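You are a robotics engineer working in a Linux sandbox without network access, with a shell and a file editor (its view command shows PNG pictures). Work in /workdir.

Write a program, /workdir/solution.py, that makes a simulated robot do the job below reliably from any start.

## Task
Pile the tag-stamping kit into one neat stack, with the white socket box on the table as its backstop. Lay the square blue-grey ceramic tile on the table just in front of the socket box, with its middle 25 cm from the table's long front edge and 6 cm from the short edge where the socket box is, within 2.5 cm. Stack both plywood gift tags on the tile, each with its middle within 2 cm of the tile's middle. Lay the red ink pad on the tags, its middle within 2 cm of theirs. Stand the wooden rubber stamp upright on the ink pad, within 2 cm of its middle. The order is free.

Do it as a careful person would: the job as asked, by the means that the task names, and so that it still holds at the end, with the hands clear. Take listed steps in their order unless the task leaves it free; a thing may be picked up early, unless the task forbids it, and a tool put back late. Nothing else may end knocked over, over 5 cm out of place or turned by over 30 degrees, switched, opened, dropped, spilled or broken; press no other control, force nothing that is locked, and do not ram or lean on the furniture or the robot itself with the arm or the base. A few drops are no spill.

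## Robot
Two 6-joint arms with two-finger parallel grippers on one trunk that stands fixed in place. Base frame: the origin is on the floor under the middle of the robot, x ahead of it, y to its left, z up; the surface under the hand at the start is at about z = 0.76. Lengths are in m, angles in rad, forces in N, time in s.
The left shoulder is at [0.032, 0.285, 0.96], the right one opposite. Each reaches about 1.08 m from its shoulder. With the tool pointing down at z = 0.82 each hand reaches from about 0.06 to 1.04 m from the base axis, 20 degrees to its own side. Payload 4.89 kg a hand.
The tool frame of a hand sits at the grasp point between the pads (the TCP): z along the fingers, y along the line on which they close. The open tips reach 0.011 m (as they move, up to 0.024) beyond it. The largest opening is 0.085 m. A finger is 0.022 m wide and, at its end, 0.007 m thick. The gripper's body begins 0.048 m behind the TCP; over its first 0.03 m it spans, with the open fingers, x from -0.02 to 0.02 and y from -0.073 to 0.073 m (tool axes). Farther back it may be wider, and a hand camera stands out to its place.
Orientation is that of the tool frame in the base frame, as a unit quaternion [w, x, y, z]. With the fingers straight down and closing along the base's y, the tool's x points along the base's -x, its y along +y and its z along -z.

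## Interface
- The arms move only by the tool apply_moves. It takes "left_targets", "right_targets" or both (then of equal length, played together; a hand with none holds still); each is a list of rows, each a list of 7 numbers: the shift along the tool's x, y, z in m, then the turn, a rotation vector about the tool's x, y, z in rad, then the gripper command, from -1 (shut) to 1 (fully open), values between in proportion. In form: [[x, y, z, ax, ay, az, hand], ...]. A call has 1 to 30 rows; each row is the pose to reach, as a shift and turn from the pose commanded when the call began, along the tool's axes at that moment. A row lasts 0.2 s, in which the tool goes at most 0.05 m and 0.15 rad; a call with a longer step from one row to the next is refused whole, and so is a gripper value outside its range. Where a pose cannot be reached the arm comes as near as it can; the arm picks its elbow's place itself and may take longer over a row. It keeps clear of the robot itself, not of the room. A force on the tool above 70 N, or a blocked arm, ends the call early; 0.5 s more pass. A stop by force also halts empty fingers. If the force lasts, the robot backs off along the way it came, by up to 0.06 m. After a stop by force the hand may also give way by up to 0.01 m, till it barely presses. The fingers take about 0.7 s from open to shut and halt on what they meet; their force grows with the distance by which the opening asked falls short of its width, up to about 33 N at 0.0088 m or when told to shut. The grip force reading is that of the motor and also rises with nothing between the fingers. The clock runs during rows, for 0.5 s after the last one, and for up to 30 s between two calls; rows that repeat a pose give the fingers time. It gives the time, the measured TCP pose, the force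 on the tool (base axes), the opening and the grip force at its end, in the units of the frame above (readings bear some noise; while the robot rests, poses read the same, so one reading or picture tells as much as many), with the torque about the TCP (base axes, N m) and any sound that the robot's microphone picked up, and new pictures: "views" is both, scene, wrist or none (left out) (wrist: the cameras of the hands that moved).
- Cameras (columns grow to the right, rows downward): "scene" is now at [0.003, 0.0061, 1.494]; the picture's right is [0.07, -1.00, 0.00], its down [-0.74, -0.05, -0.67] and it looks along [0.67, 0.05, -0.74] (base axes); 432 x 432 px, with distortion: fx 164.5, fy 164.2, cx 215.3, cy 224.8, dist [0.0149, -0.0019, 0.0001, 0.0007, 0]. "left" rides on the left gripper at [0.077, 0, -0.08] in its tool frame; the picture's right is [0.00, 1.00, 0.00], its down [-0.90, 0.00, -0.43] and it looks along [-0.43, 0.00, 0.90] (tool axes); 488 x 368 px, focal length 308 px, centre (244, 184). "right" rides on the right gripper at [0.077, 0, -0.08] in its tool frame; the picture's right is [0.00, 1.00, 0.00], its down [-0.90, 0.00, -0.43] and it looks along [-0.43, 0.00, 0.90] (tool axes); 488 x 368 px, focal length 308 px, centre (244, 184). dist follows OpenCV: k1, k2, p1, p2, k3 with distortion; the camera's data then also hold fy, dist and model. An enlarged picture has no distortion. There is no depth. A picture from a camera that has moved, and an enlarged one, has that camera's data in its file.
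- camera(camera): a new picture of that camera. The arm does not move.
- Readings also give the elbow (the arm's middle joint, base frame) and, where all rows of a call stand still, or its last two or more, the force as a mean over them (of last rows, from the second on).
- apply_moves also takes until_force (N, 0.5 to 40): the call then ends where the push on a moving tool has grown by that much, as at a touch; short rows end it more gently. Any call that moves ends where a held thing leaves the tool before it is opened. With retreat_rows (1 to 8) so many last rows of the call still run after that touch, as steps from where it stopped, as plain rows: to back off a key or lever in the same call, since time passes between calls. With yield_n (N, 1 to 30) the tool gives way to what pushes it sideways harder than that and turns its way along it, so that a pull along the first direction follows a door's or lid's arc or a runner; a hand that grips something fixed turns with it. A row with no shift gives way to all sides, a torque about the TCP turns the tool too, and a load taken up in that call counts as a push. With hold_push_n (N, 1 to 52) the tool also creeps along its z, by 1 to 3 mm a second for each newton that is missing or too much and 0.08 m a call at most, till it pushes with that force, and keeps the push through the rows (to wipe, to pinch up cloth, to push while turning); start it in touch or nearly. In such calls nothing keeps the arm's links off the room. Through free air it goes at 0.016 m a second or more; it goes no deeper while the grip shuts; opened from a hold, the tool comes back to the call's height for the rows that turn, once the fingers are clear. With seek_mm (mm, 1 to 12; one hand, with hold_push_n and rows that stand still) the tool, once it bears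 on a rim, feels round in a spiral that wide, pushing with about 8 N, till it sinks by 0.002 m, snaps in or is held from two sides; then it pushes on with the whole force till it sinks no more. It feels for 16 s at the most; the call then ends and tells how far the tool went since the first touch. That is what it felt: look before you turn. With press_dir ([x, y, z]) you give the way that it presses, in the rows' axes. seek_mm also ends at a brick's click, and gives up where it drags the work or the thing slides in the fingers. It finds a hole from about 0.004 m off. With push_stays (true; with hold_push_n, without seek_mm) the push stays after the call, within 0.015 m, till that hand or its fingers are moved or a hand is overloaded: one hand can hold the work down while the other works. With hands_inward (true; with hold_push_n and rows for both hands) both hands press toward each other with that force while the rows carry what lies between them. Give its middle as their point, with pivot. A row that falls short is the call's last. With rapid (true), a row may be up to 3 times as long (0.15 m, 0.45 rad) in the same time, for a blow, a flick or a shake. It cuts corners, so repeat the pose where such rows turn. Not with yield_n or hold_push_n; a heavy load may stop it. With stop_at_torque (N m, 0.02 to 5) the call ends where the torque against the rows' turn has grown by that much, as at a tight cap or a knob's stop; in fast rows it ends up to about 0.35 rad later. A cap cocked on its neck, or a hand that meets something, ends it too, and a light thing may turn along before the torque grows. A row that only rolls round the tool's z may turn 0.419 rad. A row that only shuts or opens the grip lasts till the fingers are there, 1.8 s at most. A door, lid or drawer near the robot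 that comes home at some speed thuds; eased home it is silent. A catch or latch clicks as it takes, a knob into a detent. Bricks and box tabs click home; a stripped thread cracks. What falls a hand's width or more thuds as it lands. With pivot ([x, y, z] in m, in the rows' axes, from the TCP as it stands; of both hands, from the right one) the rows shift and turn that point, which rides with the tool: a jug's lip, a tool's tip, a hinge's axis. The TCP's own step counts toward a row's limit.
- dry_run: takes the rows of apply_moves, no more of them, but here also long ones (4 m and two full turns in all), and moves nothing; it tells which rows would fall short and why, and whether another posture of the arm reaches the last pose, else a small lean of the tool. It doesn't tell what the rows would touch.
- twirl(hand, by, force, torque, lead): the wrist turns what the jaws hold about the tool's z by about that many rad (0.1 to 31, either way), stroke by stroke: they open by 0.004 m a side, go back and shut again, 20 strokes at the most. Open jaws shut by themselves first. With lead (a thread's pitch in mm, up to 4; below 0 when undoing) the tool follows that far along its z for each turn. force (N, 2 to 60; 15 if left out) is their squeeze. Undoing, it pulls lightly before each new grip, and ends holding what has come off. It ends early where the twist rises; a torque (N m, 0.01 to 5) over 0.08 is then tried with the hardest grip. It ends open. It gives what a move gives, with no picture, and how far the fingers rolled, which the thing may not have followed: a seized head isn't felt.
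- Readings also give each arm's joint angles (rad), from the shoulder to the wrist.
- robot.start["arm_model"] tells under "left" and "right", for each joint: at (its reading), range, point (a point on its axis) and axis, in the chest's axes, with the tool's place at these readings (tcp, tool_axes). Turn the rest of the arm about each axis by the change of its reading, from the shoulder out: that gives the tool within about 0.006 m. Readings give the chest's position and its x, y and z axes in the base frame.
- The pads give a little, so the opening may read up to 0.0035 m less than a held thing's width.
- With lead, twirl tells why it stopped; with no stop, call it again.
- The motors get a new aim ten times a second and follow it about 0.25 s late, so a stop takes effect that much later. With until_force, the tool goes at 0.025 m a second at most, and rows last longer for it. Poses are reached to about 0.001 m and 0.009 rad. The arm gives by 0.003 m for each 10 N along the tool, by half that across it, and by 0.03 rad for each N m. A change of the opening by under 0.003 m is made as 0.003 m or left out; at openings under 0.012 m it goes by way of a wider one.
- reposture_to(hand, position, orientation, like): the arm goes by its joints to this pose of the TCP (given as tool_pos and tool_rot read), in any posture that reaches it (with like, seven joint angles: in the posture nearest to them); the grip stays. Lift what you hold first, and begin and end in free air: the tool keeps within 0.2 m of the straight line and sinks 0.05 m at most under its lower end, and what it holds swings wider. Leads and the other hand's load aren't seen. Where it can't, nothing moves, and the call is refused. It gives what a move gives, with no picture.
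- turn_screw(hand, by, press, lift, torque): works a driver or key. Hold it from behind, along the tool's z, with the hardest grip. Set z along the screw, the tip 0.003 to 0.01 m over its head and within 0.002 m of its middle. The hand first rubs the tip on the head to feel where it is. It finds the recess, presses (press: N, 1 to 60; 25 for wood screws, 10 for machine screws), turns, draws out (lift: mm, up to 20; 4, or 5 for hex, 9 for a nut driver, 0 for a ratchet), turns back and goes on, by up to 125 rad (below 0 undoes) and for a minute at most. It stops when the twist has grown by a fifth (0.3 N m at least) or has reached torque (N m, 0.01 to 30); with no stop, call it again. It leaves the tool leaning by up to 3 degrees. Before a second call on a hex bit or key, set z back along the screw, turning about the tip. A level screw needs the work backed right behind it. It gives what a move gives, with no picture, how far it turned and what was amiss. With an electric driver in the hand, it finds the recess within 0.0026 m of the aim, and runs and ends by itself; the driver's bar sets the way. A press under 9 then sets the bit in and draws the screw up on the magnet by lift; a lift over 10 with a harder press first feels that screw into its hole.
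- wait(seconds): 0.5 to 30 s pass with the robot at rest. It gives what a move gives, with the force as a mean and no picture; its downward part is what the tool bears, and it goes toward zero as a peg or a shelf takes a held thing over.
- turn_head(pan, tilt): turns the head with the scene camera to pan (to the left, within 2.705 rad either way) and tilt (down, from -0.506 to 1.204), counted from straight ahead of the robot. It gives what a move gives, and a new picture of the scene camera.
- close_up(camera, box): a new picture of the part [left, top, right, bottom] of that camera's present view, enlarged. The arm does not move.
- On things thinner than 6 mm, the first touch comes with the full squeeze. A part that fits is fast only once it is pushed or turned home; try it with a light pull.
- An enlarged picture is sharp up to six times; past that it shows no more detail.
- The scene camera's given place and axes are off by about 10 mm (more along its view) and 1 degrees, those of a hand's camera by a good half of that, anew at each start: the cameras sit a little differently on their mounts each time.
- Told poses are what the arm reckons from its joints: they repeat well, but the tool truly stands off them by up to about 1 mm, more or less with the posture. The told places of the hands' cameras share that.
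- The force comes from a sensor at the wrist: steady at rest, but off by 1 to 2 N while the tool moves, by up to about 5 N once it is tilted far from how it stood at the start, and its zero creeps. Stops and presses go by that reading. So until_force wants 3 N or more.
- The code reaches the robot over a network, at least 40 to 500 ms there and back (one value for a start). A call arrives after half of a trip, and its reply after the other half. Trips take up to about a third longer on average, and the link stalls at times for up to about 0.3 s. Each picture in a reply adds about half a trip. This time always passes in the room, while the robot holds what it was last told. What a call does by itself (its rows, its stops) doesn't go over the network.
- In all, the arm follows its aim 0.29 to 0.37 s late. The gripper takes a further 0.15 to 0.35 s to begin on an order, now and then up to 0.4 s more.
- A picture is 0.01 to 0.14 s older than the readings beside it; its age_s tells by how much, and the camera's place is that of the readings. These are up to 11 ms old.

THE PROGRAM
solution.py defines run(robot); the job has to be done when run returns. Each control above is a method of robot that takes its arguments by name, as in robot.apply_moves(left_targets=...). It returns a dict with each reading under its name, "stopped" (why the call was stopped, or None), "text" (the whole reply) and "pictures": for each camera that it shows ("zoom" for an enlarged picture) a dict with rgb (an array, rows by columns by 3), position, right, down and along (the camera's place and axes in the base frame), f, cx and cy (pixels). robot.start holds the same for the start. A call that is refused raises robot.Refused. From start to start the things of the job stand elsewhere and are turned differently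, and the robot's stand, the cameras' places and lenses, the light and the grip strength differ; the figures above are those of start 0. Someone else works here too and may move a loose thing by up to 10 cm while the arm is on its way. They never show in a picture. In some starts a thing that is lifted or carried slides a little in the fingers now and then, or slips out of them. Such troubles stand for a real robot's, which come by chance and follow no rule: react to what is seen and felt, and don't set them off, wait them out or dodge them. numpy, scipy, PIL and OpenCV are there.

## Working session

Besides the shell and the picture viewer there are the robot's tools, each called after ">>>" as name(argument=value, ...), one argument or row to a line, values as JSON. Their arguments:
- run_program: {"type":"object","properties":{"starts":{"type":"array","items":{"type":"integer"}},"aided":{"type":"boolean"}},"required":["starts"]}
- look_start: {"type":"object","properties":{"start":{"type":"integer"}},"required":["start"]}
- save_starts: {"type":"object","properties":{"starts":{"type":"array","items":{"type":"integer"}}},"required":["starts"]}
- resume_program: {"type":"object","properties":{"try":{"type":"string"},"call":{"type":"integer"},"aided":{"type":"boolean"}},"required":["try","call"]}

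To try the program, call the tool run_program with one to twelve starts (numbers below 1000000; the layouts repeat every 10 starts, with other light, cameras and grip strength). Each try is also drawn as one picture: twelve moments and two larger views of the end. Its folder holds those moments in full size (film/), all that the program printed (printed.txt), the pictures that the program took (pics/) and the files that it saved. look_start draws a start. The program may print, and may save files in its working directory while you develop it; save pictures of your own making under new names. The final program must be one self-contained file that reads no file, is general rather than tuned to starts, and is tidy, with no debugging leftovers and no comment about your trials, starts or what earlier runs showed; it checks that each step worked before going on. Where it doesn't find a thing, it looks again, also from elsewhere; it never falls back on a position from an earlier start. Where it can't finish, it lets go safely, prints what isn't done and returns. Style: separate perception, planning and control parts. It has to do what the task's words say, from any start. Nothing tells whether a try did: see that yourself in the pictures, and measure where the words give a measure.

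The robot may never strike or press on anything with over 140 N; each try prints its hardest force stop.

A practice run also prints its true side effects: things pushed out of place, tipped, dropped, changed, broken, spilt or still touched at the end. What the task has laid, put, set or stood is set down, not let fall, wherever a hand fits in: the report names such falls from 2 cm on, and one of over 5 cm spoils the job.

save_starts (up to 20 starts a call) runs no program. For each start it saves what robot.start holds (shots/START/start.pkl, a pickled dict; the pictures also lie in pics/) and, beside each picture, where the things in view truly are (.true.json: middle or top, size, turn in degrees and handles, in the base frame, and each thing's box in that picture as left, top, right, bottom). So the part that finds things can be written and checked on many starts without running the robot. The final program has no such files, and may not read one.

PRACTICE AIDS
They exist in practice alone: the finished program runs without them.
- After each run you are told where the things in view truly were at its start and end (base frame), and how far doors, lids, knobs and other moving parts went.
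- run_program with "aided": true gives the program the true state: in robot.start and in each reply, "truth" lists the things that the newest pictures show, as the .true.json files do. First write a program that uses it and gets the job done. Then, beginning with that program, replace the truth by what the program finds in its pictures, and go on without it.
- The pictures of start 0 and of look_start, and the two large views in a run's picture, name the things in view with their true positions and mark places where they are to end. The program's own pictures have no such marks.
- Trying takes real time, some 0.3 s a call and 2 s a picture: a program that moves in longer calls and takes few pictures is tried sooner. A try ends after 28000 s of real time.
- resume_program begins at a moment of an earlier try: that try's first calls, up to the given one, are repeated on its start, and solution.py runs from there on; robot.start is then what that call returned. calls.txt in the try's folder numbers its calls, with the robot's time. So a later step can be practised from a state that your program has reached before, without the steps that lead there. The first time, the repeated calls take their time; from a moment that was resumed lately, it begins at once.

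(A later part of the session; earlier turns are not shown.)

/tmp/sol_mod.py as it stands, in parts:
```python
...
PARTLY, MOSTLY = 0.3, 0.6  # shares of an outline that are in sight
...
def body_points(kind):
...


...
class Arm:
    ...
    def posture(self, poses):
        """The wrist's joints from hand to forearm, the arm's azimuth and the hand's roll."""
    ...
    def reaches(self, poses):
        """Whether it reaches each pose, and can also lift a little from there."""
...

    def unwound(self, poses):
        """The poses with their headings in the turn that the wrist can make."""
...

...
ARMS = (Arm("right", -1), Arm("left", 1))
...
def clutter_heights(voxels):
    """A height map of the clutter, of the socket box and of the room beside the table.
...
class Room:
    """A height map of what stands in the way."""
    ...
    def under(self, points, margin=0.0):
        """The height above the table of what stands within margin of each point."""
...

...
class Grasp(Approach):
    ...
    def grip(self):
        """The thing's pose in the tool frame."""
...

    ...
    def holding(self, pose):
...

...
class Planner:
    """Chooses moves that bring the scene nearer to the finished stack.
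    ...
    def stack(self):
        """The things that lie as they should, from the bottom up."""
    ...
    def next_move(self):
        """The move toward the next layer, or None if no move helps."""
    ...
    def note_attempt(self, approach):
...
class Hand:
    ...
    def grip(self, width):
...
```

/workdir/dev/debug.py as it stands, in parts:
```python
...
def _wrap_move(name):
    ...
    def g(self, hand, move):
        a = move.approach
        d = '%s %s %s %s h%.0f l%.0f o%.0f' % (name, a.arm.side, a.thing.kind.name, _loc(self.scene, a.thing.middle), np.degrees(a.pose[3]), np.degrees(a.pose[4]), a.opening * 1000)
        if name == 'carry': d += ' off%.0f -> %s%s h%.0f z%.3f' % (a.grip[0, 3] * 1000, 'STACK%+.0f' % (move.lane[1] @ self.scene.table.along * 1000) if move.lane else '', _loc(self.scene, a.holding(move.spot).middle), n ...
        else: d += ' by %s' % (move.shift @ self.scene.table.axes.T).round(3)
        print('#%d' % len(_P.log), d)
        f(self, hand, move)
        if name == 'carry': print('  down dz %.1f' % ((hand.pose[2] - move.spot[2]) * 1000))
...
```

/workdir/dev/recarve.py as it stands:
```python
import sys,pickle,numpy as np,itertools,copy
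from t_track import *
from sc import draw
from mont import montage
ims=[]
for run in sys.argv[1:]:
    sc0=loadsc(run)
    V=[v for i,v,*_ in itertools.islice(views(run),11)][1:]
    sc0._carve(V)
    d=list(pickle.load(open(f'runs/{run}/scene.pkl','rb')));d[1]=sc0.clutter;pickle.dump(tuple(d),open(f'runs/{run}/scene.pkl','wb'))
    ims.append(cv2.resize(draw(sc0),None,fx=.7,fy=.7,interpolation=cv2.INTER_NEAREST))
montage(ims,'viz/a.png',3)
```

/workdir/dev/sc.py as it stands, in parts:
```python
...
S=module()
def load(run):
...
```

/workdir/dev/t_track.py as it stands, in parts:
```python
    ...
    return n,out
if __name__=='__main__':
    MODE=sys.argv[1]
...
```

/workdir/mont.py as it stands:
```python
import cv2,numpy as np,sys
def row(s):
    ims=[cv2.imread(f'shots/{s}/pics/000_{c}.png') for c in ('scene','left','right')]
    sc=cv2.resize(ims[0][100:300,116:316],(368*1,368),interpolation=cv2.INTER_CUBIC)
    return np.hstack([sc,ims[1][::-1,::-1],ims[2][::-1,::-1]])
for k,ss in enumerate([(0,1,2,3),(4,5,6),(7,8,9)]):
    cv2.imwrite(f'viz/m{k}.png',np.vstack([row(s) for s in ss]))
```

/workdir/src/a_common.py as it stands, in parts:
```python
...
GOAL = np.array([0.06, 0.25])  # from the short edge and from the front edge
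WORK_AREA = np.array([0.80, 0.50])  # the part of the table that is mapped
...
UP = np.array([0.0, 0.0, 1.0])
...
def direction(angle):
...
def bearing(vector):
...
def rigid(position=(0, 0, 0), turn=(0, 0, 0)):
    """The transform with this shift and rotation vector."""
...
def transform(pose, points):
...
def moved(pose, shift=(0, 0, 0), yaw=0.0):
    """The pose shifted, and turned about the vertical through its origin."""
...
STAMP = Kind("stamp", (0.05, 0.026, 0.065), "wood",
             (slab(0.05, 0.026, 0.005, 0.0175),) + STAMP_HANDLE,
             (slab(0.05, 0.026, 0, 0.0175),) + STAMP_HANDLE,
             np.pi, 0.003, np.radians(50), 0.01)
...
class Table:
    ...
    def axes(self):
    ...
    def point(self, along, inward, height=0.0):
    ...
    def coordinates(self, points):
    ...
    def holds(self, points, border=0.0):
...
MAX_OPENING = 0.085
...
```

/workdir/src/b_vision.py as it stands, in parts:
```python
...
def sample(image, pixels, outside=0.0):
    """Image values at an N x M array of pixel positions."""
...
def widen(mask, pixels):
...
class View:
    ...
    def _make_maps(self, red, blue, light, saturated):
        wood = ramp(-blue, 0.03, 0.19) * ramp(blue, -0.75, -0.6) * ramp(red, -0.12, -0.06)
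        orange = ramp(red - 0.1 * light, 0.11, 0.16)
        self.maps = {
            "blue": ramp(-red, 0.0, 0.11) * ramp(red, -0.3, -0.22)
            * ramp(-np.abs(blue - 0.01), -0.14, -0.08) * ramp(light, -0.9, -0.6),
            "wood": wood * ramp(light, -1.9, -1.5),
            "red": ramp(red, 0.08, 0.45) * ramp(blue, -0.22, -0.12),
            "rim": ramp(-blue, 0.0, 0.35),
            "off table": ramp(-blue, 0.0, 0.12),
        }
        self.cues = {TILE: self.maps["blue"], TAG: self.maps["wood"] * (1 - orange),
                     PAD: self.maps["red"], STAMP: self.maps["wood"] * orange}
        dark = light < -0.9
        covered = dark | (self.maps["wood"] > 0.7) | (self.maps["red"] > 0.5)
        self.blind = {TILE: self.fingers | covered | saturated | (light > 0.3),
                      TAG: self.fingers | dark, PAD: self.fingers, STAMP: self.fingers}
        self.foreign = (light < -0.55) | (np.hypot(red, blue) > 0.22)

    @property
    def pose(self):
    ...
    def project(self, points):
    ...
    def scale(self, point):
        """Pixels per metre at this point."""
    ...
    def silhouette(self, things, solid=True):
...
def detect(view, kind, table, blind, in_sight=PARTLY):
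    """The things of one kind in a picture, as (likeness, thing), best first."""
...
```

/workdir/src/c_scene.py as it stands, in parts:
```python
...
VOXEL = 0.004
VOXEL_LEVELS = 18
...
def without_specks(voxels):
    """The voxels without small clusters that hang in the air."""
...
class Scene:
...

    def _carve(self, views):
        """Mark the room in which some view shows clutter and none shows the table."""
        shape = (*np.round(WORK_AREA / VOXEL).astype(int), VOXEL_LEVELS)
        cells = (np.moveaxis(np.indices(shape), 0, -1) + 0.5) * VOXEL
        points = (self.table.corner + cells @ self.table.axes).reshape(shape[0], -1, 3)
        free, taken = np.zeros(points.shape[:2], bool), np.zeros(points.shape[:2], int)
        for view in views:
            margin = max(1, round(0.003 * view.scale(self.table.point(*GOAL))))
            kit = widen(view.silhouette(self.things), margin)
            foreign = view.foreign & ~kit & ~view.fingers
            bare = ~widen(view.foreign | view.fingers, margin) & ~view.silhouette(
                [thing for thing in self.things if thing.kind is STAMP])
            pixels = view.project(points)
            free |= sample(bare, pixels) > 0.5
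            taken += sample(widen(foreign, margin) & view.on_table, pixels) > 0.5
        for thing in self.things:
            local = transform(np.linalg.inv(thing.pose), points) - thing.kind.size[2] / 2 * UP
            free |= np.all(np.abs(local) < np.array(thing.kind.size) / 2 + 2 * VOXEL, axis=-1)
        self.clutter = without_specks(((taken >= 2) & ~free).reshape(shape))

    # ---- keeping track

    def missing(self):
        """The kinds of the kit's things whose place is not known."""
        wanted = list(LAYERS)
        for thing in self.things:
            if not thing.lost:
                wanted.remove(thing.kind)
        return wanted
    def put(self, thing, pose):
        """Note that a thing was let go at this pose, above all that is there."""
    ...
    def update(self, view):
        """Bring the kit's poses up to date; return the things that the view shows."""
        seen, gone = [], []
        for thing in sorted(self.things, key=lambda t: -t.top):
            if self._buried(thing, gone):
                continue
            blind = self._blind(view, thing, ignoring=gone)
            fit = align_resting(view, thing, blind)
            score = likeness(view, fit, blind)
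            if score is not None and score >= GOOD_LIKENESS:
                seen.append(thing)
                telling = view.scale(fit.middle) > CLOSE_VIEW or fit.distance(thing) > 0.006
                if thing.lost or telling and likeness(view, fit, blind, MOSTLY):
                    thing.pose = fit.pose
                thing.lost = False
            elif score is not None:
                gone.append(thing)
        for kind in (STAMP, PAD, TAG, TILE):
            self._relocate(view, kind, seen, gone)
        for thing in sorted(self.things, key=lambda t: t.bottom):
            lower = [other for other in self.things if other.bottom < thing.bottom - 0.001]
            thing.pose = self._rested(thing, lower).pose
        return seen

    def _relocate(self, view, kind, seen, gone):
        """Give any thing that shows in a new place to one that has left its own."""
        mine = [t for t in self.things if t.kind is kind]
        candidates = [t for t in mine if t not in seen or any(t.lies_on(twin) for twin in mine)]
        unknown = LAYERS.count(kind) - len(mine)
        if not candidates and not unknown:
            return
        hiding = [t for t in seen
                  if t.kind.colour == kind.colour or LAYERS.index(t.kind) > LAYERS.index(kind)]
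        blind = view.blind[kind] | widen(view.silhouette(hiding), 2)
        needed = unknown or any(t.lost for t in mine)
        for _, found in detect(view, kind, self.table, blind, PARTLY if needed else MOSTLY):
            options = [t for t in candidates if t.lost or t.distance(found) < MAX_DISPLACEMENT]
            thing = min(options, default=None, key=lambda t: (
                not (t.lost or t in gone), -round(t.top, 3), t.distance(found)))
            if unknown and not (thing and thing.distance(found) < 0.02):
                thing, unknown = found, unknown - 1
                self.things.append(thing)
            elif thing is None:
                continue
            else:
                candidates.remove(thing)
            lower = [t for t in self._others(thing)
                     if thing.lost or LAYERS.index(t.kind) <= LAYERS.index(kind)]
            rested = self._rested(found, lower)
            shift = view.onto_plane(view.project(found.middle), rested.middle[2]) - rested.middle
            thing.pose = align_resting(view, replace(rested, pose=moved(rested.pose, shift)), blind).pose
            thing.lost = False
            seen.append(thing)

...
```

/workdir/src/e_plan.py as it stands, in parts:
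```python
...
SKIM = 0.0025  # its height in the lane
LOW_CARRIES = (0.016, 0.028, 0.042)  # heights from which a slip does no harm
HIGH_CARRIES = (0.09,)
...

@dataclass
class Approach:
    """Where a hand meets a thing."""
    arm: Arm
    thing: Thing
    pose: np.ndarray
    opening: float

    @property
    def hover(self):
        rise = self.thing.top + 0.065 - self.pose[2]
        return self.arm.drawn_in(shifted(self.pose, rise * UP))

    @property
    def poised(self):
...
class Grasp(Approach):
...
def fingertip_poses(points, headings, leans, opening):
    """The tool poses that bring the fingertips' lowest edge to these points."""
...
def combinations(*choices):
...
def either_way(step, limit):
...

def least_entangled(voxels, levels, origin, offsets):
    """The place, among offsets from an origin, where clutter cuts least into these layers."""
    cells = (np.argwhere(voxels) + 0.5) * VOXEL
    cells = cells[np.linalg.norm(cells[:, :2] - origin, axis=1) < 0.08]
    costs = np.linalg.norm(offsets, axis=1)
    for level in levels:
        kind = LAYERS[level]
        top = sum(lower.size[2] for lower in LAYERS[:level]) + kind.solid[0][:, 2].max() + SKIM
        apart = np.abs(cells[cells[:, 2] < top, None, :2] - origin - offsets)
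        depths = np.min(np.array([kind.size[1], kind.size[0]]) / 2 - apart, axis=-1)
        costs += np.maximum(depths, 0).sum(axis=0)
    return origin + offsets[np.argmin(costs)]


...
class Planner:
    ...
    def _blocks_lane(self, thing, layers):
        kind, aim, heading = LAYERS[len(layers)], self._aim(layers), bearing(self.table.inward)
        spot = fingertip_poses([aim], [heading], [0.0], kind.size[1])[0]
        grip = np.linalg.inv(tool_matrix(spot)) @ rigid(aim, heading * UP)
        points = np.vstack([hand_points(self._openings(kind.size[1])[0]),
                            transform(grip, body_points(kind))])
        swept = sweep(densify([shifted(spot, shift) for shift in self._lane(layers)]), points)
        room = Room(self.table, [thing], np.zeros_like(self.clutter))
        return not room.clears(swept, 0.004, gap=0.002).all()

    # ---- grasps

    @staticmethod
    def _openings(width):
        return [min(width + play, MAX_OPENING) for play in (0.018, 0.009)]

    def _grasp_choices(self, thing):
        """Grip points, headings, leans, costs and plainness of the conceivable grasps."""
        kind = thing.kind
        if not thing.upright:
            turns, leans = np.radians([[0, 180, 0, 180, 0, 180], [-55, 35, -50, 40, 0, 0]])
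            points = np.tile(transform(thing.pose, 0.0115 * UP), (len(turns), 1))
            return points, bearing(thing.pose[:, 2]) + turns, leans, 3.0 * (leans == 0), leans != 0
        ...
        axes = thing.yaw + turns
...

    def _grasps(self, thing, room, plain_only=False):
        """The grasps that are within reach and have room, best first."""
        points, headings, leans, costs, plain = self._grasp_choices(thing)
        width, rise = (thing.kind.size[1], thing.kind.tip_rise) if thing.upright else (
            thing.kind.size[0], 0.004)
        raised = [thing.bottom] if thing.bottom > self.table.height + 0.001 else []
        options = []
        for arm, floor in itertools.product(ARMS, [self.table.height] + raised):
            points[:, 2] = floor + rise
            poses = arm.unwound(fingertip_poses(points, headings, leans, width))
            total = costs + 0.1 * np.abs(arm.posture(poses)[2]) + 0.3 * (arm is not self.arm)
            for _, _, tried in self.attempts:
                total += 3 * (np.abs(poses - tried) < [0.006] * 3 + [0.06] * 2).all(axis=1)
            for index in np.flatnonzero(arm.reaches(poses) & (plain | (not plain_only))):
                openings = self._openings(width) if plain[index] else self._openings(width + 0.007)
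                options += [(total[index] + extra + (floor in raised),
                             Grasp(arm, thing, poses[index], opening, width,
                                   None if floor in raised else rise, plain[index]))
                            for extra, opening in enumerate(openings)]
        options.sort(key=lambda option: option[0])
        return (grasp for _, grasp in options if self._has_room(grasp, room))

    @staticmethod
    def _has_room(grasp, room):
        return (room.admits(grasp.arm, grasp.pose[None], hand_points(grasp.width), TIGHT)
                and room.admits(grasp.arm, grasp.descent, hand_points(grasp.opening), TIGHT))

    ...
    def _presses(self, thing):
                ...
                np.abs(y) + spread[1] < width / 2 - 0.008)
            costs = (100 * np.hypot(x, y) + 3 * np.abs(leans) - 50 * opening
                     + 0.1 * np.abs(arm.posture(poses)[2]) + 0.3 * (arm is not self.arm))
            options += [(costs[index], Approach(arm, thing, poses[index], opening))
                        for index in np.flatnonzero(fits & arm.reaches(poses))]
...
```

View /workdir/viz/a.png

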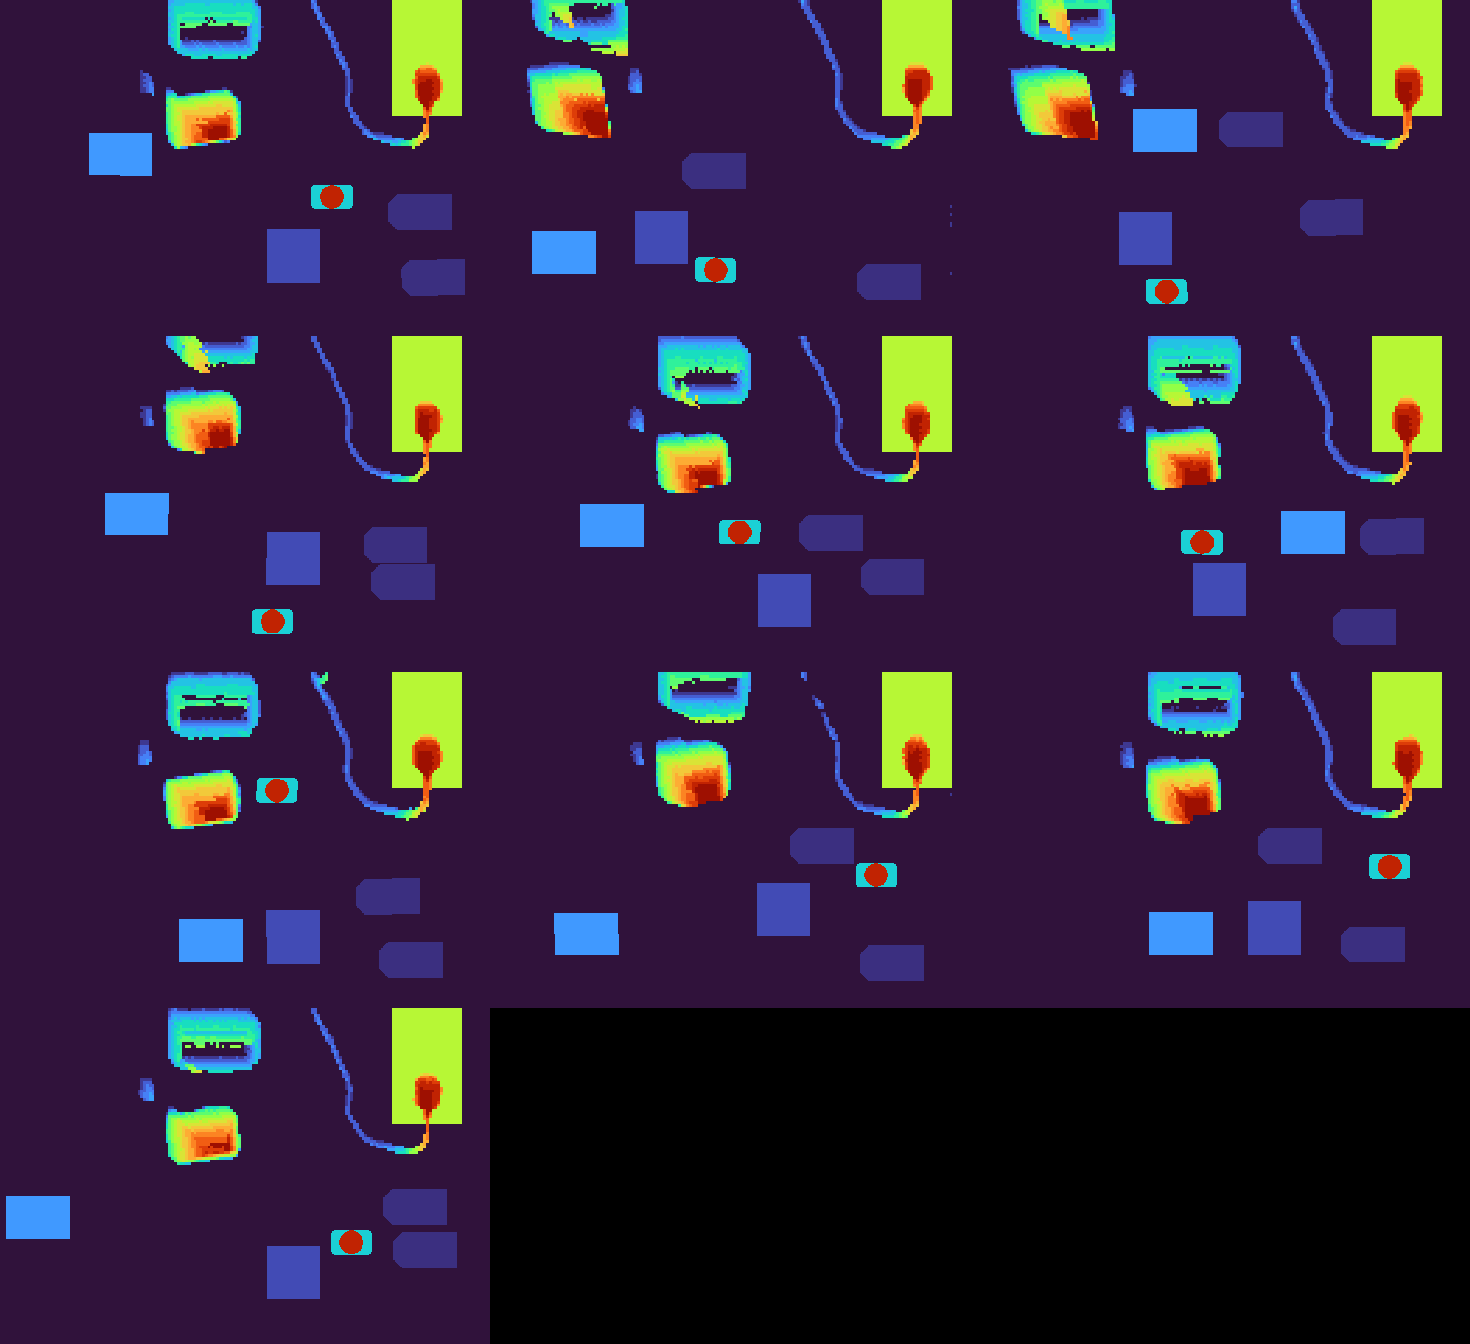

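```bash
cd /workdir && cat > dev/sub.py <<'E'
def sub(f,a,b,n=1):
    p=f'/workdir/src/{f}.py';s=open(p).read();assert s.count(a)>=1,(f,a);assert n==0 or s.count(a)==n,(f,a,s.count(a));open(p,'w').write(s.replace(a,b))
E
python3 - <<'E'
import sys;sys.path.insert(0,'dev')
from sub import sub
sub('c_scene','''        free, taken = np.zeros(points.shape[:2], bool), np.zeros(points.shape[:2], int)
''','''        free, taken = ~self.table.holds(points, 2 * VOXEL), np.zeros(points.shape[:2], int)
''')
sub('c_scene','''            self._relocate(view, kind, seen, gone)
''','''            raised = [t.bottom - self.table.height for t in gone if t.kind is kind]
            for level in [height for height in raised if height > 0.005] + [0.0]:
                self._relocate(view, kind, level, seen, gone)
''')
sub('c_scene','def _relocate(self, view, kind, seen, gone):','def _relocate(self, view, kind, level, seen, gone):')
sub('c_scene','''"""Give any thing that shows in a new place to one that has left its own."""''','''"""Give what shows in a new place, at about this level, to a thing that has left its own."""''')
sub('c_scene','''        for _, found in detect(view, kind, self.table, blind, PARTLY if needed else MOSTLY):
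''','''        floor = replace(self.table, corner=self.table.corner + level * UP)
        for _, found in detect(view, kind, floor, blind, PARTLY if needed else MOSTLY):
''')
E
cat > dev/t_plan.py <<'E'
"""Plan whole jobs offline on surveyed scenes; with a count, on randomly disturbed ones."""
import sys,time,numpy as np
from multiprocessing import Pool
from sc import S,load
RUNS={int(r[-1]):r for r in open('dev/runs.txt').read().split()}
def disturb(sc,t,rng,turn):
    room=S.Room(sc.table,[o for o in sc.things if o is not t],S.clutter_heights(sc.clutter))
    for _ in range(200):
        pose=S.moved(t.pose,rng.uniform(.03,.1)*S.direction(rng.uniform(0,6.3)),rng.uniform(-turn,turn))
        pose[2,3]=sc.table.height
        pts=S.transform(pose,S.body_points(t.kind))
        if sc.table.holds(pts,.01).all() and (room.under(pts,.006)==0).all(): t.pose=pose;return
def play(sc,event=None):
    P=S.Planner(sc);loc=lambda p:'(%.3f %.3f)'%tuple(sc.table.coordinates(p)[:2]);n=0;out=[];high=0;T=time.time()
    while len(P.stack())<5 and n<18:
        t0=time.time();m=P.next_move();n+=1
        if m is None: out.append('  NONE');break
        if event and event(n,m): out.append('  moved %s to %s y%.0f'%(m.approach.thing.kind.name,loc(m.approach.thing.middle),np.degrees(m.approach.thing.yaw)-45));continue
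        a=m.approach;P.arm=a.arm;P.note_attempt(a)
        d='  %4.1fs %s %s %s h%.0f l%.0f o%.0f'%(time.time()-t0,a.arm.side,a.thing.kind.name,loc(a.thing.middle),np.degrees(a.pose[3]),np.degrees(a.pose[4]),a.opening*1000)
        if isinstance(m,S.Carry):
            z=max(a.holding(p).bottom for p in m.route)-.76;high+=z>.05
            d+=' off%.0f -> %s%s h%.0f z%.3f'%(a.grip[0,3]*1000,'STACK%+.0f'%(m.lane[1]@sc.table.along*1000) if m.lane else '',loc(a.holding(m.spot).middle),np.degrees(m.spot[3]),z)
            sc.put(a.thing,a.holding(m.spot).pose)
        else:
            d+=' slide %s'%(m.shift@sc.table.axes.T).round(3);a.thing.pose=S.moved(a.thing.pose,m.shift)
        out.append(d)
    return len(P.stack())==5,n,high,time.time()-T,out
def case(k):
    rng=np.random.default_rng(k);sc=load(RUNS[k%10])
    if k<10: return (k,)+play(sc)
    when=rng.integers(1,7)
    def event(n,m):
        if n==when: disturb(sc,m.approach.thing,rng,(0,.5)[k//10%2]);return True
    return (k,)+play(sc,event)
if __name__=='__main__':
    ks=eval(sys.argv[1]);v=len(sys.argv)>2
    with Pool(2) as p:
        res=[]
        for k,ok,n,high,T,out in p.imap(case,ks):
            res.append((ok,n,high>0,T))
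            if v or not ok or high or n>11:
                print(k,ok,n,'high',high,'%.0fs'%T);print('\n'.join(out if v else [l for l in out if 'moved' in l or 'z0.09' in l]+out[-2:]*(not ok)),flush=True)
    print(len(res),np.mean(res,0).round(2))
E
R=$(cat dev/runs.txt); python3 dev/recarve.py $R; OMP_NUM_THREADS=1 python3 dev/t_track.py move $R | grep -v "gift tag"; OMP_NUM_THREADS=1 python3 dev/t_plan.py "range(10)" v
```

```text
009_start1 #66 zoom stamp e[38.  5.  1.] y-48 seen (moved 46)
009_start7 #31 zoom stamp e[-28.  51.   1.] y-3  (moved 58)
009_start8 #50 zoom ink pad e[  9. -26.   1.] y-9  (moved 27)
211 views 14 errors
0 True 7 high 0 3s
   0.3s right gift tag (0.060 0.157) h45 l10 o68 off0 -> (0.140 0.070) h-45 z0.016
   1.1s right tile (0.241 0.095) h45 l0 o85 off0 -> STACK+0(0.047 0.243) h-45 z0.016
   0.1s right gift tag (0.042 0.064) h45 l-10 o68 off-0 -> STACK+0(0.047 0.243) h135 z0.018
   0.1s right gift tag (0.140 0.070) h-45 l10 o68 off0 -> STACK+0(0.047 0.243) h-45 z0.021
   0.3s left ink pad (0.489 0.240) h35 l30 o85 off4 -> (0.420 0.170) h35 z0.016
   0.9s left ink pad (0.420 0.170) h45 l0 o78 off0 -> STACK-15(0.047 0.243) h-45 z0.024
   0.4s left stamp (0.186 0.179) h45 l0 o44 off-0 -> STACK+0(0.041 0.241) h-45 z0.039
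1 True 6 high 0 4s
   0.9s right tile (0.240 0.083) h45 l0 o85 off-0 -> STACK+0(0.047 0.243) h-45 z0.016
   0.1s right gift tag (0.085 0.117) h45 l10 o68 off0 -> STACK+0(0.047 0.243) h-45 z0.018
   0.2s right gift tag (0.173 0.179) h45 l10 o68 off0 -> STACK+0(0.047 0.243) h-45 z0.021
   1.5s left ink pad (0.486 0.190) h-155 l-45 o85 off-7 -> (0.180 0.190) h-155 z0.042
   0.2s right ink pad (0.180 0.190) h45 l0 o78 off0 -> STACK-10(0.047 0.243) h-45 z0.024
   0.5s left stamp (0.304 0.180) h45 l15 o44 off2 -> STACK+0(0.045 0.241) h-45 z0.039
2 True 5 high 0 3s
   0.6s left tile (0.416 0.121) h-45 l0 o85 off0 -> STACK+0(0.047 0.243) h-45 z0.028
   0.1s left gift tag (0.091 0.057) h45 l10 o68 off0 -> STACK+0(0.047 0.243) h-45 z0.018
   0.6s left gift tag (0.340 0.216) h45 l10 o68 off0 -> STACK+0(0.047 0.243) h-45 z0.021
   0.9s left ink pad (0.554 0.099) h45 l5 o78 off0 -> STACK-16(0.047 0.243) h-45 z0.024
   0.6s left stamp (0.338 0.075) h45 l0 o44 off0 -> STACK+0(0.045 0.241) h-45 z0.039
3 True 6 high 0 2s
   0.3s right gift tag (0.072 0.174) h45 l10 o68 off0 -> (0.220 0.070) h135 z0.028
   1.0s left tile (0.319 0.099) h-45 l5 o85 off0 -> STACK+0(0.047 0.243) h-45 z0.028
   0.1s left gift tag (0.111 0.045) h45 l10 o68 off0 -> STACK+0(0.047 0.243) h-45 z0.018
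   0.2s left gift tag (0.220 0.070) h-45 l10 o68 off0 -> STACK+0(0.047 0.243) h-45 z0.021
   0.2s right ink pad (0.184 0.179) h45 l0 o78 off0 -> STACK-11(0.047 0.243) h-45 z0.024
   0.6s left stamp (0.343 0.166) h44 l5 o44 off0 -> STACK+0(0.041 0.243) h-45 z0.039
4 True 6 high 0 2s
   0.4s left tile (0.424 0.120) h-45 l5 o85 off0 -> STACK+0(0.047 0.243) h-45 z0.016
   0.2s left gift tag (0.158 0.150) h45 l10 o68 off0 -> STACK+0(0.047 0.243) h-45 z0.018
   0.3s right gift tag (0.274 0.276) h45 l10 o68 off0 -> STACK+0(0.047 0.243) h-45 z0.021
   0.2s right ink pad (0.397 0.274) h-135 l-45 o85 off-0 -> (0.240 0.210) h-90 z0.016
   0.3s right ink pad (0.240 0.210) h90 l0 o78 off0 -> STACK-16(0.047 0.243) h-45 z0.024
   0.7s left stamp (0.394 0.044) h45 l5 o44 off0 -> STACK+0(0.041 0.241) h-45 z0.039
5 True 6 high 0 2s
   0.2s right gift tag (0.107 0.140) h45 l10 o68 off0 -> (0.180 0.190) h45 z0.016
   0.1s right tile (0.242 0.082) h45 l0 o85 off0 -> STACK+0(0.047 0.243) h-45 z0.016
   0.1s right gift tag (0.180 0.190) h45 l10 o68 off0 -> STACK+0(0.047 0.243) h-45 z0.018
   0.1s right gift tag (0.073 0.050) h45 l10 o68 off0 -> STACK+0(0.047 0.243) h-45 z0.021
   0.5s right ink pad (0.359 0.077) h45 l5 o78 off0 -> STACK-16(0.047 0.243) h-45 z0.024
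   0.5s right stamp (0.265 0.291) h44 l0 o44 off0 -> STACK+0(0.041 0.243) h-45 z0.039
6 True 8 high 0 3s
   0.7s right gift tag (0.096 0.162) h-15 l0 o40 slide [-0.     0.025  0.   ]
   0.2s right gift tag (0.096 0.187) h45 l10 o68 off0 -> (0.220 0.250) h-0 z0.015
   0.1s right tile (0.241 0.143) h-45 l0 o85 off0 -> STACK+0(0.047 0.243) h-45 z0.015
   0.1s right gift tag (0.085 0.109) h45 l10 o68 off0 -> STACK+0(0.047 0.243) h-45 z0.017
   0.3s right gift tag (0.220 0.250) h-0 l10 o68 off0 -> STACK+0(0.047 0.243) h-45 z0.020
   0.4s left ink pad (0.465 0.207) h25 l35 o85 off5 -> (0.240 0.210) h25 z0.015
   0.3s right ink pad (0.240 0.210) h45 l0 o78 off0 -> STACK-10(0.047 0.243) h-45 z0.023
   0.7s right stamp (0.271 0.053) h45 l0 o44 off0 -> STACK+0(0.045 0.241) h-45 z0.038
7 True 6 high 0 3s
   0.6s left stamp (0.109 0.171) h45 l0 o44 off0 -> (0.340 0.050) h45 z0.016
   0.1s left tile (0.241 0.121) h-45 l5 o85 off0 -> STACK+0(0.047 0.243) h-45 z0.016
   0.2s right gift tag (0.186 0.213) h45 l10 o68 off0 -> STACK+0(0.047 0.243) h-45 z0.018
   0.2s right gift tag (0.086 0.045) h45 l10 o68 off0 -> STACK+0(0.047 0.243) h-45 z0.021
   1.3s left ink pad (0.523 0.087) h45 l25 o78 off3 -> STACK-11(0.047 0.243) h-45 z0.024
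   0.7s left stamp (0.340 0.050) h45 l5 o44 off0 -> STACK+0(0.045 0.241) h-45 z0.039
8 True 6 high 0 5s
   2.9s left stamp (0.075 0.182) h45 l0 o44 off-0 -> (0.480 0.050) h45 z0.028
   0.1s right tile (0.240 0.095) h45 l0 o85 off0 -> STACK+0(0.047 0.243) h-45 z0.016
   0.2s right gift tag (0.217 0.212) h46 l10 o68 off0 -> STACK+0(0.047 0.243) h-45 z0.018
   0.1s right gift tag (0.099 0.071) h45 l10 o68 off0 -> STACK+0(0.047 0.243) h-45 z0.021
   0.5s left ink pad (0.373 0.087) h45 l5 o78 off0 -> STACK-11(0.047 0.243) h-45 z0.024
   1.1s left stamp (0.480 0.050) h45 l5 o44 off0 -> STACK+0(0.041 0.243) h-45 z0.039
9 True 7 high 0 40s
   0.3s right gift tag (0.068 0.176) h45 l10 o68 off0 -> (0.220 0.210) h45 z0.028
   1.3s right tile (0.241 0.083) h45 l0 o85 off0 -> STACK+0(0.047 0.243) h-45 z0.016
   0.1s right gift tag (0.054 0.114) h45 l10 o68 off0 -> STACK+0(0.047 0.243) h-45 z0.018
   0.8s right gift tag (0.220 0.210) h45 l10 o68 off0 -> STACK+0(0.047 0.243) h-45 z0.028
  36.0s left ink pad (0.607 0.161) h25 l40 o85 off-15 -> (0.260 0.150) h-65 z0.016
   0.8s right ink pad (0.260 0.150) h-45 l0 o78 off0 -> STACK-13(0.047 0.243) h-45 z0.028
   0.2s right stamp (0.159 0.126) h45 l0 o44 off0 -> STACK+0(0.041 0.243) h-45 z0.039
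10 [1.   6.3  0.   6.58]
```

```bash
cd /workdir && time OMP_NUM_THREADS=1 timeout 570 python3 dev/t_plan.py "range(10,110)"
```

```text
13 False 7 high 0 3s
  moved stamp to (0.359 0.197) y6
  moved stamp to (0.359 0.197) y6
  NONE
59 False 6 high 0 39s
  moved ink pad to (0.694 0.166) y-7
  moved ink pad to (0.694 0.166) y-7
  NONE
100 [0.98 7.25 0.   7.82]
real	6m50.942s
user	12m41.360s
sys	0m5.:00s
```

```bash
cd /workdir && python3 - <<'E'
import sys;sys.path.insert(0,'dev')
from sub import sub
s=open('src/c_scene.py').read()
a=s.index('    def _carve(');b=s.index('    # ---- keeping track')
s=s[:a]+'''    def _carve(self, views):
        """Mark the room in which views show clutter and none shows what lies behind it."""
        shape = (*np.round(WORK_AREA / VOXEL).astype(int), VOXEL_LEVELS)
        cells = (np.moveaxis(np.indices(shape), 0, -1) + 0.5) * VOXEL
        points = (self.table.corner + cells @ self.table.axes).reshape(shape[0], -1, 3)
        votes = []
        for view in views:
            margin = max(1, round(0.003 * view.scale(self.table.point(*GOAL))))
            kit = widen(view.silhouette(self.things), margin)
            hidden = widen(view.fingers, margin) | view.silhouette(
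                [thing for thing in self.things if thing.kind is STAMP])
            masks = (widen(view.foreign & ~kit & ~view.fingers, margin) & view.on_table,
                     ~widen(view.foreign, margin) & ~hidden,
                     view.vivid & ~kit,
                     ~widen(view.vivid, margin) & ~hidden)
            votes.append(sample(np.dstack(masks), view.project(points)) > 0.5)
        foreign, bare, vivid, dull = np.moveaxis(np.sum(votes, axis=0), -1, 0)
        taken = (foreign >= 2) & (bare == 0) & ((dull == 0) | (dull >= vivid))
        taken &= self.table.holds(points, 2 * VOXEL)
        for thing in self.things:
            local = transform(np.linalg.inv(thing.pose), points) - thing.kind.size[2] / 2 * UP
            taken &= np.any(np.abs(local) > np.array(thing.kind.size) / 2 + 2 * VOXEL, axis=-1)
        self.clutter = without_specks(taken.reshape(shape))

'''+s[b:]
open('src/c_scene.py','w').write(s)
sub('b_vision','''        self.foreign = (light < -0.55) | (np.hypot(red, blue) > 0.22)
''','''        self.foreign = (light < -0.55) | (np.hypot(red, blue) > 0.22)
        self.vivid = np.hypot(red, blue) > 0.45
''')
E
R=$(cat dev/runs.txt); python3 dev/recarve.py $R
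```

```text
(no output)
```

View /workdir/viz/a.png

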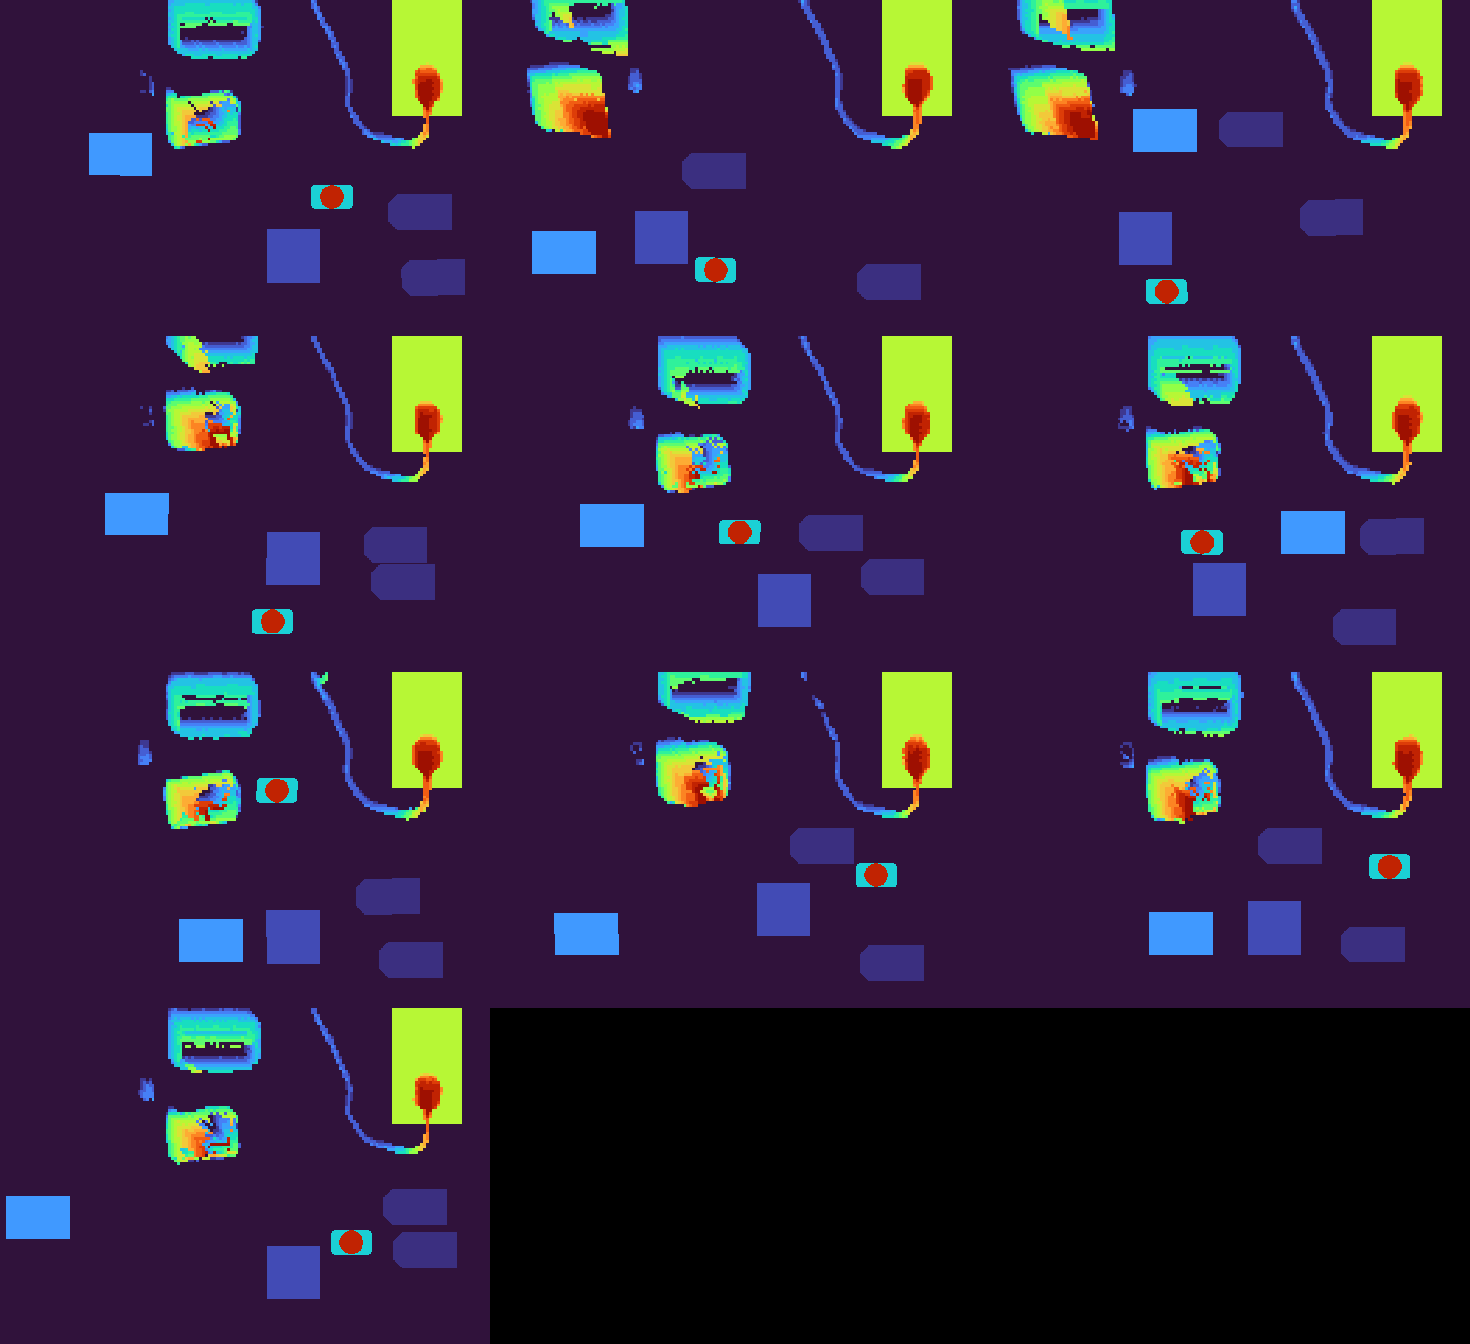

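```bash
cd /workdir && python3 - <<'E'
import sys;sys.path.insert(0,'dev')
from sub import sub
s=open('src/c_scene.py').read()
a=s.index('    def _carve(');b=s.index('    # ---- keeping track')
s=s[:a]+'''    def _carve(self, views):
        """Mark the room in which some views show clutter and none shows the table."""
        shape = (*np.round(WORK_AREA / VOXEL).astype(int), VOXEL_LEVELS)
        cells = (np.moveaxis(np.indices(shape), 0, -1) + 0.5) * VOXEL
        points = (self.table.corner + cells @ self.table.axes).reshape(shape[0], -1, 3)
        free, taken = ~self.table.holds(points, 2 * VOXEL), np.zeros(points.shape[:2], int)
        for view in views:
            margin = max(1, round(0.003 * view.scale(self.table.point(*GOAL))))
            kit = widen(view.silhouette(self.things), margin)
            foreign = view.foreign & ~kit & ~view.fingers
            bare = ~widen(view.foreign | view.fingers, margin) & ~view.silhouette(
                [thing for thing in self.things if thing.kind is STAMP])
            pixels = view.project(points)
            free |= sample(bare, pixels) > 0.5
            taken += sample(widen(foreign, margin) & view.on_table, pixels) > 0.5
        for thing in self.things:
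            local = transform(np.linalg.inv(thing.pose), points) - thing.kind.size[2] / 2 * UP
            free |= np.all(np.abs(local) < np.array(thing.kind.size) / 2 + 2 * VOXEL, axis=-1)
        self.clutter = without_specks(((taken >= 2) & ~free).reshape(shape))

'''+s[b:]
open('src/c_scene.py','w').write(s)
sub('b_vision','''        self.vivid = np.hypot(red, blue) > 0.45
''','')
s=open('src/e_plan.py').read()
a=s.index('    def _grasp_choices(');b=s.index('    @staticmethod\n    def _has_room')
s=s[:a]+'''    def _grasps(self, thing, room, plain_only=False):
        """The grasps that are within reach and have room, best first."""
        raised = [thing.bottom] if thing.bottom > self.table.height + 0.001 else []
        options = []
        for grips, arm, floor in itertools.product(conceivable_grips(thing), ARMS,
                                                   [self.table.height] + raised):
            grips.points[:, 2] = floor + grips.rise
            poses = arm.unwound(fingertip_poses(grips.points, grips.headings, grips.leans, grips.width))
            costs = grips.costs + self._awkwardness(arm, poses) + (floor in raised)
            rise = grips.rise if grips.rise <= MAX_FELT_RISE and floor not in raised else None
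            for index in np.flatnonzero(arm.reaches(poses) & (grips.plain | (not plain_only))):
                plain = grips.plain[index]
                options += [(costs[index] + extra,
                             Grasp(arm, thing, poses[index], opening, grips.width, rise, plain))
                            for extra, opening in enumerate(openings(grips.width + 0.007 * ~plain))]
        options.sort(key=lambda option: option[0])
        return (grasp for _, grasp in options if self._has_room(grasp, room))

    def _awkwardness(self, arm, poses):
        """The costs of tool poses for a twisted wrist, a change of arm or a repeated try."""
        costs = 0.1 * np.abs(arm.posture(poses)[2]) + 0.3 * (arm is not self.arm)
        for _, _, tried in self.attempts:
            costs += 3 * (np.abs(poses - tried) < [0.006] * 3 + [0.06] * 2).all(axis=1)
        return costs

'''+s[b:]
s=s.replace('''    @staticmethod
    def _openings(width):
        return [min(width + play, MAX_OPENING) for play in (0.018, 0.009)]

''','').replace('self._openings(','openings(')
s=s.replace('''def least_entangled(''','''def openings(width):
    return [min(width + play, MAX_OPENING) for play in (0.018, 0.009)]


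def conceivable_grips(thing):
    kind = thing.kind
    length, width, _ = kind.size
    if not thing.upright:
        turns, leans = np.radians([[0, 180, 0, 180, 0, 180], [-55, 35, -50, 40, 0, 0]])
        points = np.tile(transform(thing.pose, 0.0115 * UP), (len(turns), 1))
        return [Grips(length, 0.004, points, bearing(thing.pose[:, 2]) + turns, leans,
                      3.0 * (leans == 0), leans != 0)]
    turns, leans, offsets, skews = combinations(
        np.arange(0, 6.28, kind.period), either_way(np.radians(5), kind.max_lean),
        either_way(0.01, kind.max_offset), either_way(np.radians(10), kind.max_skew))
    axes = thing.yaw + turns
    points = thing.middle + offsets[:, None] * np.c_[np.cos(axes), np.sin(axes), 0 * axes]
    costs = (4 * np.abs(np.abs(leans) - kind.best_lean) / kind.max_lean + 0.2 * (leans < 0)
             + 120 * np.abs(offsets) + 10 * np.abs(skews))
    plain = (skews == 0) & (np.abs(leans) <= kind.max_lean / 2 + 0.01) & (np.abs(offsets) < 0.015)
    grips = [Grips(width, kind.tip_rise, points, axes + skews, leans, costs, plain)]
    if kind is STAMP:  # by its ends, high enough for the palm to clear its knob
        middle = offsets == 0
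        grips.append(Grips(length, 0.008, points[middle], axes[middle] + np.pi / 2, leans[middle],
                           costs[middle] + 2, ~middle[middle]))
    return grips


def least_entangled(''')
s=s.replace('''@dataclass
class Carry:''','''@dataclass
class Grips:
    """Ways to grip a thing across one width, with an entry for each in the arrays."""
    width: float
    rise: float
    points: np.ndarray
    headings: np.ndarray
    leans: np.ndarray
    costs: np.ndarray
    plain: np.ndarray


@dataclass
class Carry:''')
s=s.replace('''            costs = (100 * np.hypot(x, y) + 3 * np.abs(leans) - 50 * opening
                     + 0.1 * np.abs(arm.posture(poses)[2]) + 0.3 * (arm is not self.arm))
''','''            costs = (100 * np.hypot(x, y) + 3 * np.abs(leans) - 50 * opening
                     + self._awkwardness(arm, poses))
''')
s=s.replace('''LOW_CARRIES =''','''MAX_FELT_RISE = 0.005  # fingertips that grip lower than this first feel for the table
LOW_CARRIES =''')
open('src/e_plan.py','w').write(s)
s=open('dev/t_plan.py').read()
s=s.replace('''    when=rng''','''    if k>=1000:
        C=load(RUNS[rng.integers(10)]).table;sc.table=C;done=[]
        for t in sc.things:
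            room=S.Room(C,done,S.clutter_heights(sc.clutter))
            while True:
                a,b=rng.uniform(.04,.6 if t.kind is S.PAD else .43),rng.uniform(.04,.3)
                t.pose=S.rigid(C.point(a,b),(np.pi/4+(k>=5000)*rng.uniform(-3.2,3.2))*S.UP);pts=S.transform(t.pose,S.body_points(t.kind))
                far=min(np.linalg.norm(t.middle-(.032,.285*s,.96)) for s in(1,-1))
                if C.holds(pts,-.001).all() and (room.under(pts,.003)==0).all() and far<(1.08 if t.kind is S.PAD else 1.0) and np.hypot(a-.06,b-.25)>.065: break
            done.append(t)
        head='  moved: '+' '.join('%s(%.3f %.3f)'%(t.kind.name[-4:],*C.coordinates(t.middle)[:2]) for t in sc.things)+str(C.corner[:2].round(2))
        r=play(sc);r[-1].insert(0,head);return (k,)+r
    when=rng''')
open('dev/t_plan.py','w').write(s)
E
R=$(cat dev/runs.txt); python3 dev/recarve.py $R;  OMP_NUM_THREADS=1 python3 dev/t_plan.py "[13]" v;  OMP_NUM_THREADS=1 timeout 500 python3 dev/t_plan.py "range(1000,1060)"
```

```text
13 True 8 high 0 3s
   0.4s right gift tag (0.072 0.174) h45 l10 o68 off0 -> (0.220 0.070) h135 z0.028
   1.0s left tile (0.319 0.099) h-45 l5 o85 off0 -> STACK+0(0.047 0.243) h-45 z0.028
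   0.1s left gift tag (0.111 0.045) h45 l10 o68 off0 -> STACK+0(0.047 0.243) h-45 z0.018
   0.2s left gift tag (0.220 0.070) h-45 l10 o68 off0 -> STACK+0(0.047 0.243) h-45 z0.021
   0.2s right ink pad (0.184 0.179) h45 l0 o78 off0 -> STACK-11(0.047 0.243) h-45 z0.024
  moved stamp to (0.359 0.197) y6
   0.2s left stamp (0.359 0.197) h-39 l10 o75 off2 -> (0.240 0.170) h-39 z0.016
   0.3s right stamp (0.240 0.170) h51 l0 o44 off0 -> STACK+0(0.041 0.243) h-45 z0.039
1 [1.   8.   0.   3.06]
1000 True 11 high 1 76s
  moved: tile(0.275 0.162)  tag(0.246 0.090)  tag(0.424 0.214)  pad(0.154 0.203) tamp(0.153 0.139)[ 0.51 -0.02]
   2.2s left ink pad (0.260 0.210) h90 l0 o78 off0 -> STACK-15(0.047 0.243) h-45 z0.090
1027 True 12 high 1 55s
  moved: tile(0.259 0.187)  tag(0.083 0.051)  tag(0.386 0.101)  pad(0.491 0.230) tamp(0.056 0.137)[ 0.55 -0.06]
60 [ 1.    6.28  0.03 10.13]
```

```bash
cd /workdir && OMP_NUM_THREADS=1 python3 dev/t_plan.py "[1000,1027]" v
```

```text
1000 True 11 high 1 71s
  moved: tile(0.275 0.162)  tag(0.246 0.090)  tag(0.424 0.214)  pad(0.154 0.203) tamp(0.153 0.139)[ 0.51 -0.02]
   7.0s right tile (0.275 0.162) h-135 l0 o85 off-0 -> STACK+0(0.047 0.243) h-45 z0.042
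   1.1s right gift tag (0.246 0.090) h45 l10 o68 off0 -> STACK+0(0.047 0.243) h-45 z0.042
   1.1s left gift tag (0.424 0.214) h-15 l20 o40 slide [ 0.01  -0.023  0.   ]
  13.2s left gift tag (0.433 0.191) h45 l10 o59 off0 -> (0.380 0.170) h45 z0.016
   5.5s left gift tag (0.380 0.170) h-135 l-10 o68 off-0 -> STACK+0(0.047 0.243) h135 z0.042
   0.9s left ink pad (0.154 0.203) h-145 l20 o85 off-26 -> (0.220 0.210) h-100 z0.016
  14.4s left ink pad (0.220 0.210) h-90 l0 o78 off0 -> (0.260 0.210) h-90 z0.016
  12.5s left ink pad (0.260 0.210) h-90 l0 o78 off0 -> (0.220 0.210) h-90 z0.016
  12.2s left ink pad (0.220 0.210) h90 l0 o78 off0 -> (0.260 0.210) h90 z0.016
   2.5s left ink pad (0.260 0.210) h90 l0 o78 off0 -> STACK-15(0.047 0.243) h-45 z0.090
   0.3s left stamp (0.153 0.139) h45 l0 o44 off0 -> STACK+0(0.041 0.241) h-45 z0.039
1027 True 12 high 1 55s
  moved: tile(0.259 0.187)  tag(0.083 0.051)  tag(0.386 0.101)  pad(0.491 0.230) tamp(0.056 0.137)[ 0.55 -0.06]
  15.4s right tile (0.259 0.187) h45 l0 o85 off0 -> (0.240 0.210) h45 z0.015
  12.7s right tile (0.240 0.210) h45 l0 o85 off0 -> (0.200 0.190) h45 z0.015
  11.6s right tile (0.200 0.190) h45 l0 o85 off0 -> (0.160 0.170) h45 z0.015
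  11.7s right tile (0.160 0.170) h45 l0 o85 off0 -> (0.200 0.170) h45 z0.015
   1.3s right tile (0.200 0.170) h45 l0 o85 off0 -> STACK+0(0.047 0.243) h-45 z0.089
   0.2s right stamp (0.056 0.137) h45 l0 o44 off0 -> (0.180 0.170) h45 z0.015
   0.1s right gift tag (0.083 0.051) h45 l10 o68 off0 -> STACK+0(0.047 0.243) h-45 z0.017
   0.4s left gift tag (0.386 0.101) h45 l10 o68 off0 -> STACK+0(0.047 0.243) h-45 z0.020
   0.6s left ink pad (0.491 0.230) h-15 l35 o40 slide [ 0.018 -0.018  0.   ]
   0.3s left ink pad (0.509 0.213) h-155 l-50 o85 off-2 -> (0.260 0.070) h-155 z0.015
   0.2s right ink pad (0.260 0.070) h45 l0 o78 off-0 -> STACK-11(0.047 0.243) h-45 z0.023
   0.3s right stamp (0.180 0.170) h45 l0 o44 off0 -> STACK+0(0.045 0.241) h-45 z0.038
2 [ 1.   11.5   1.   62.93]
```

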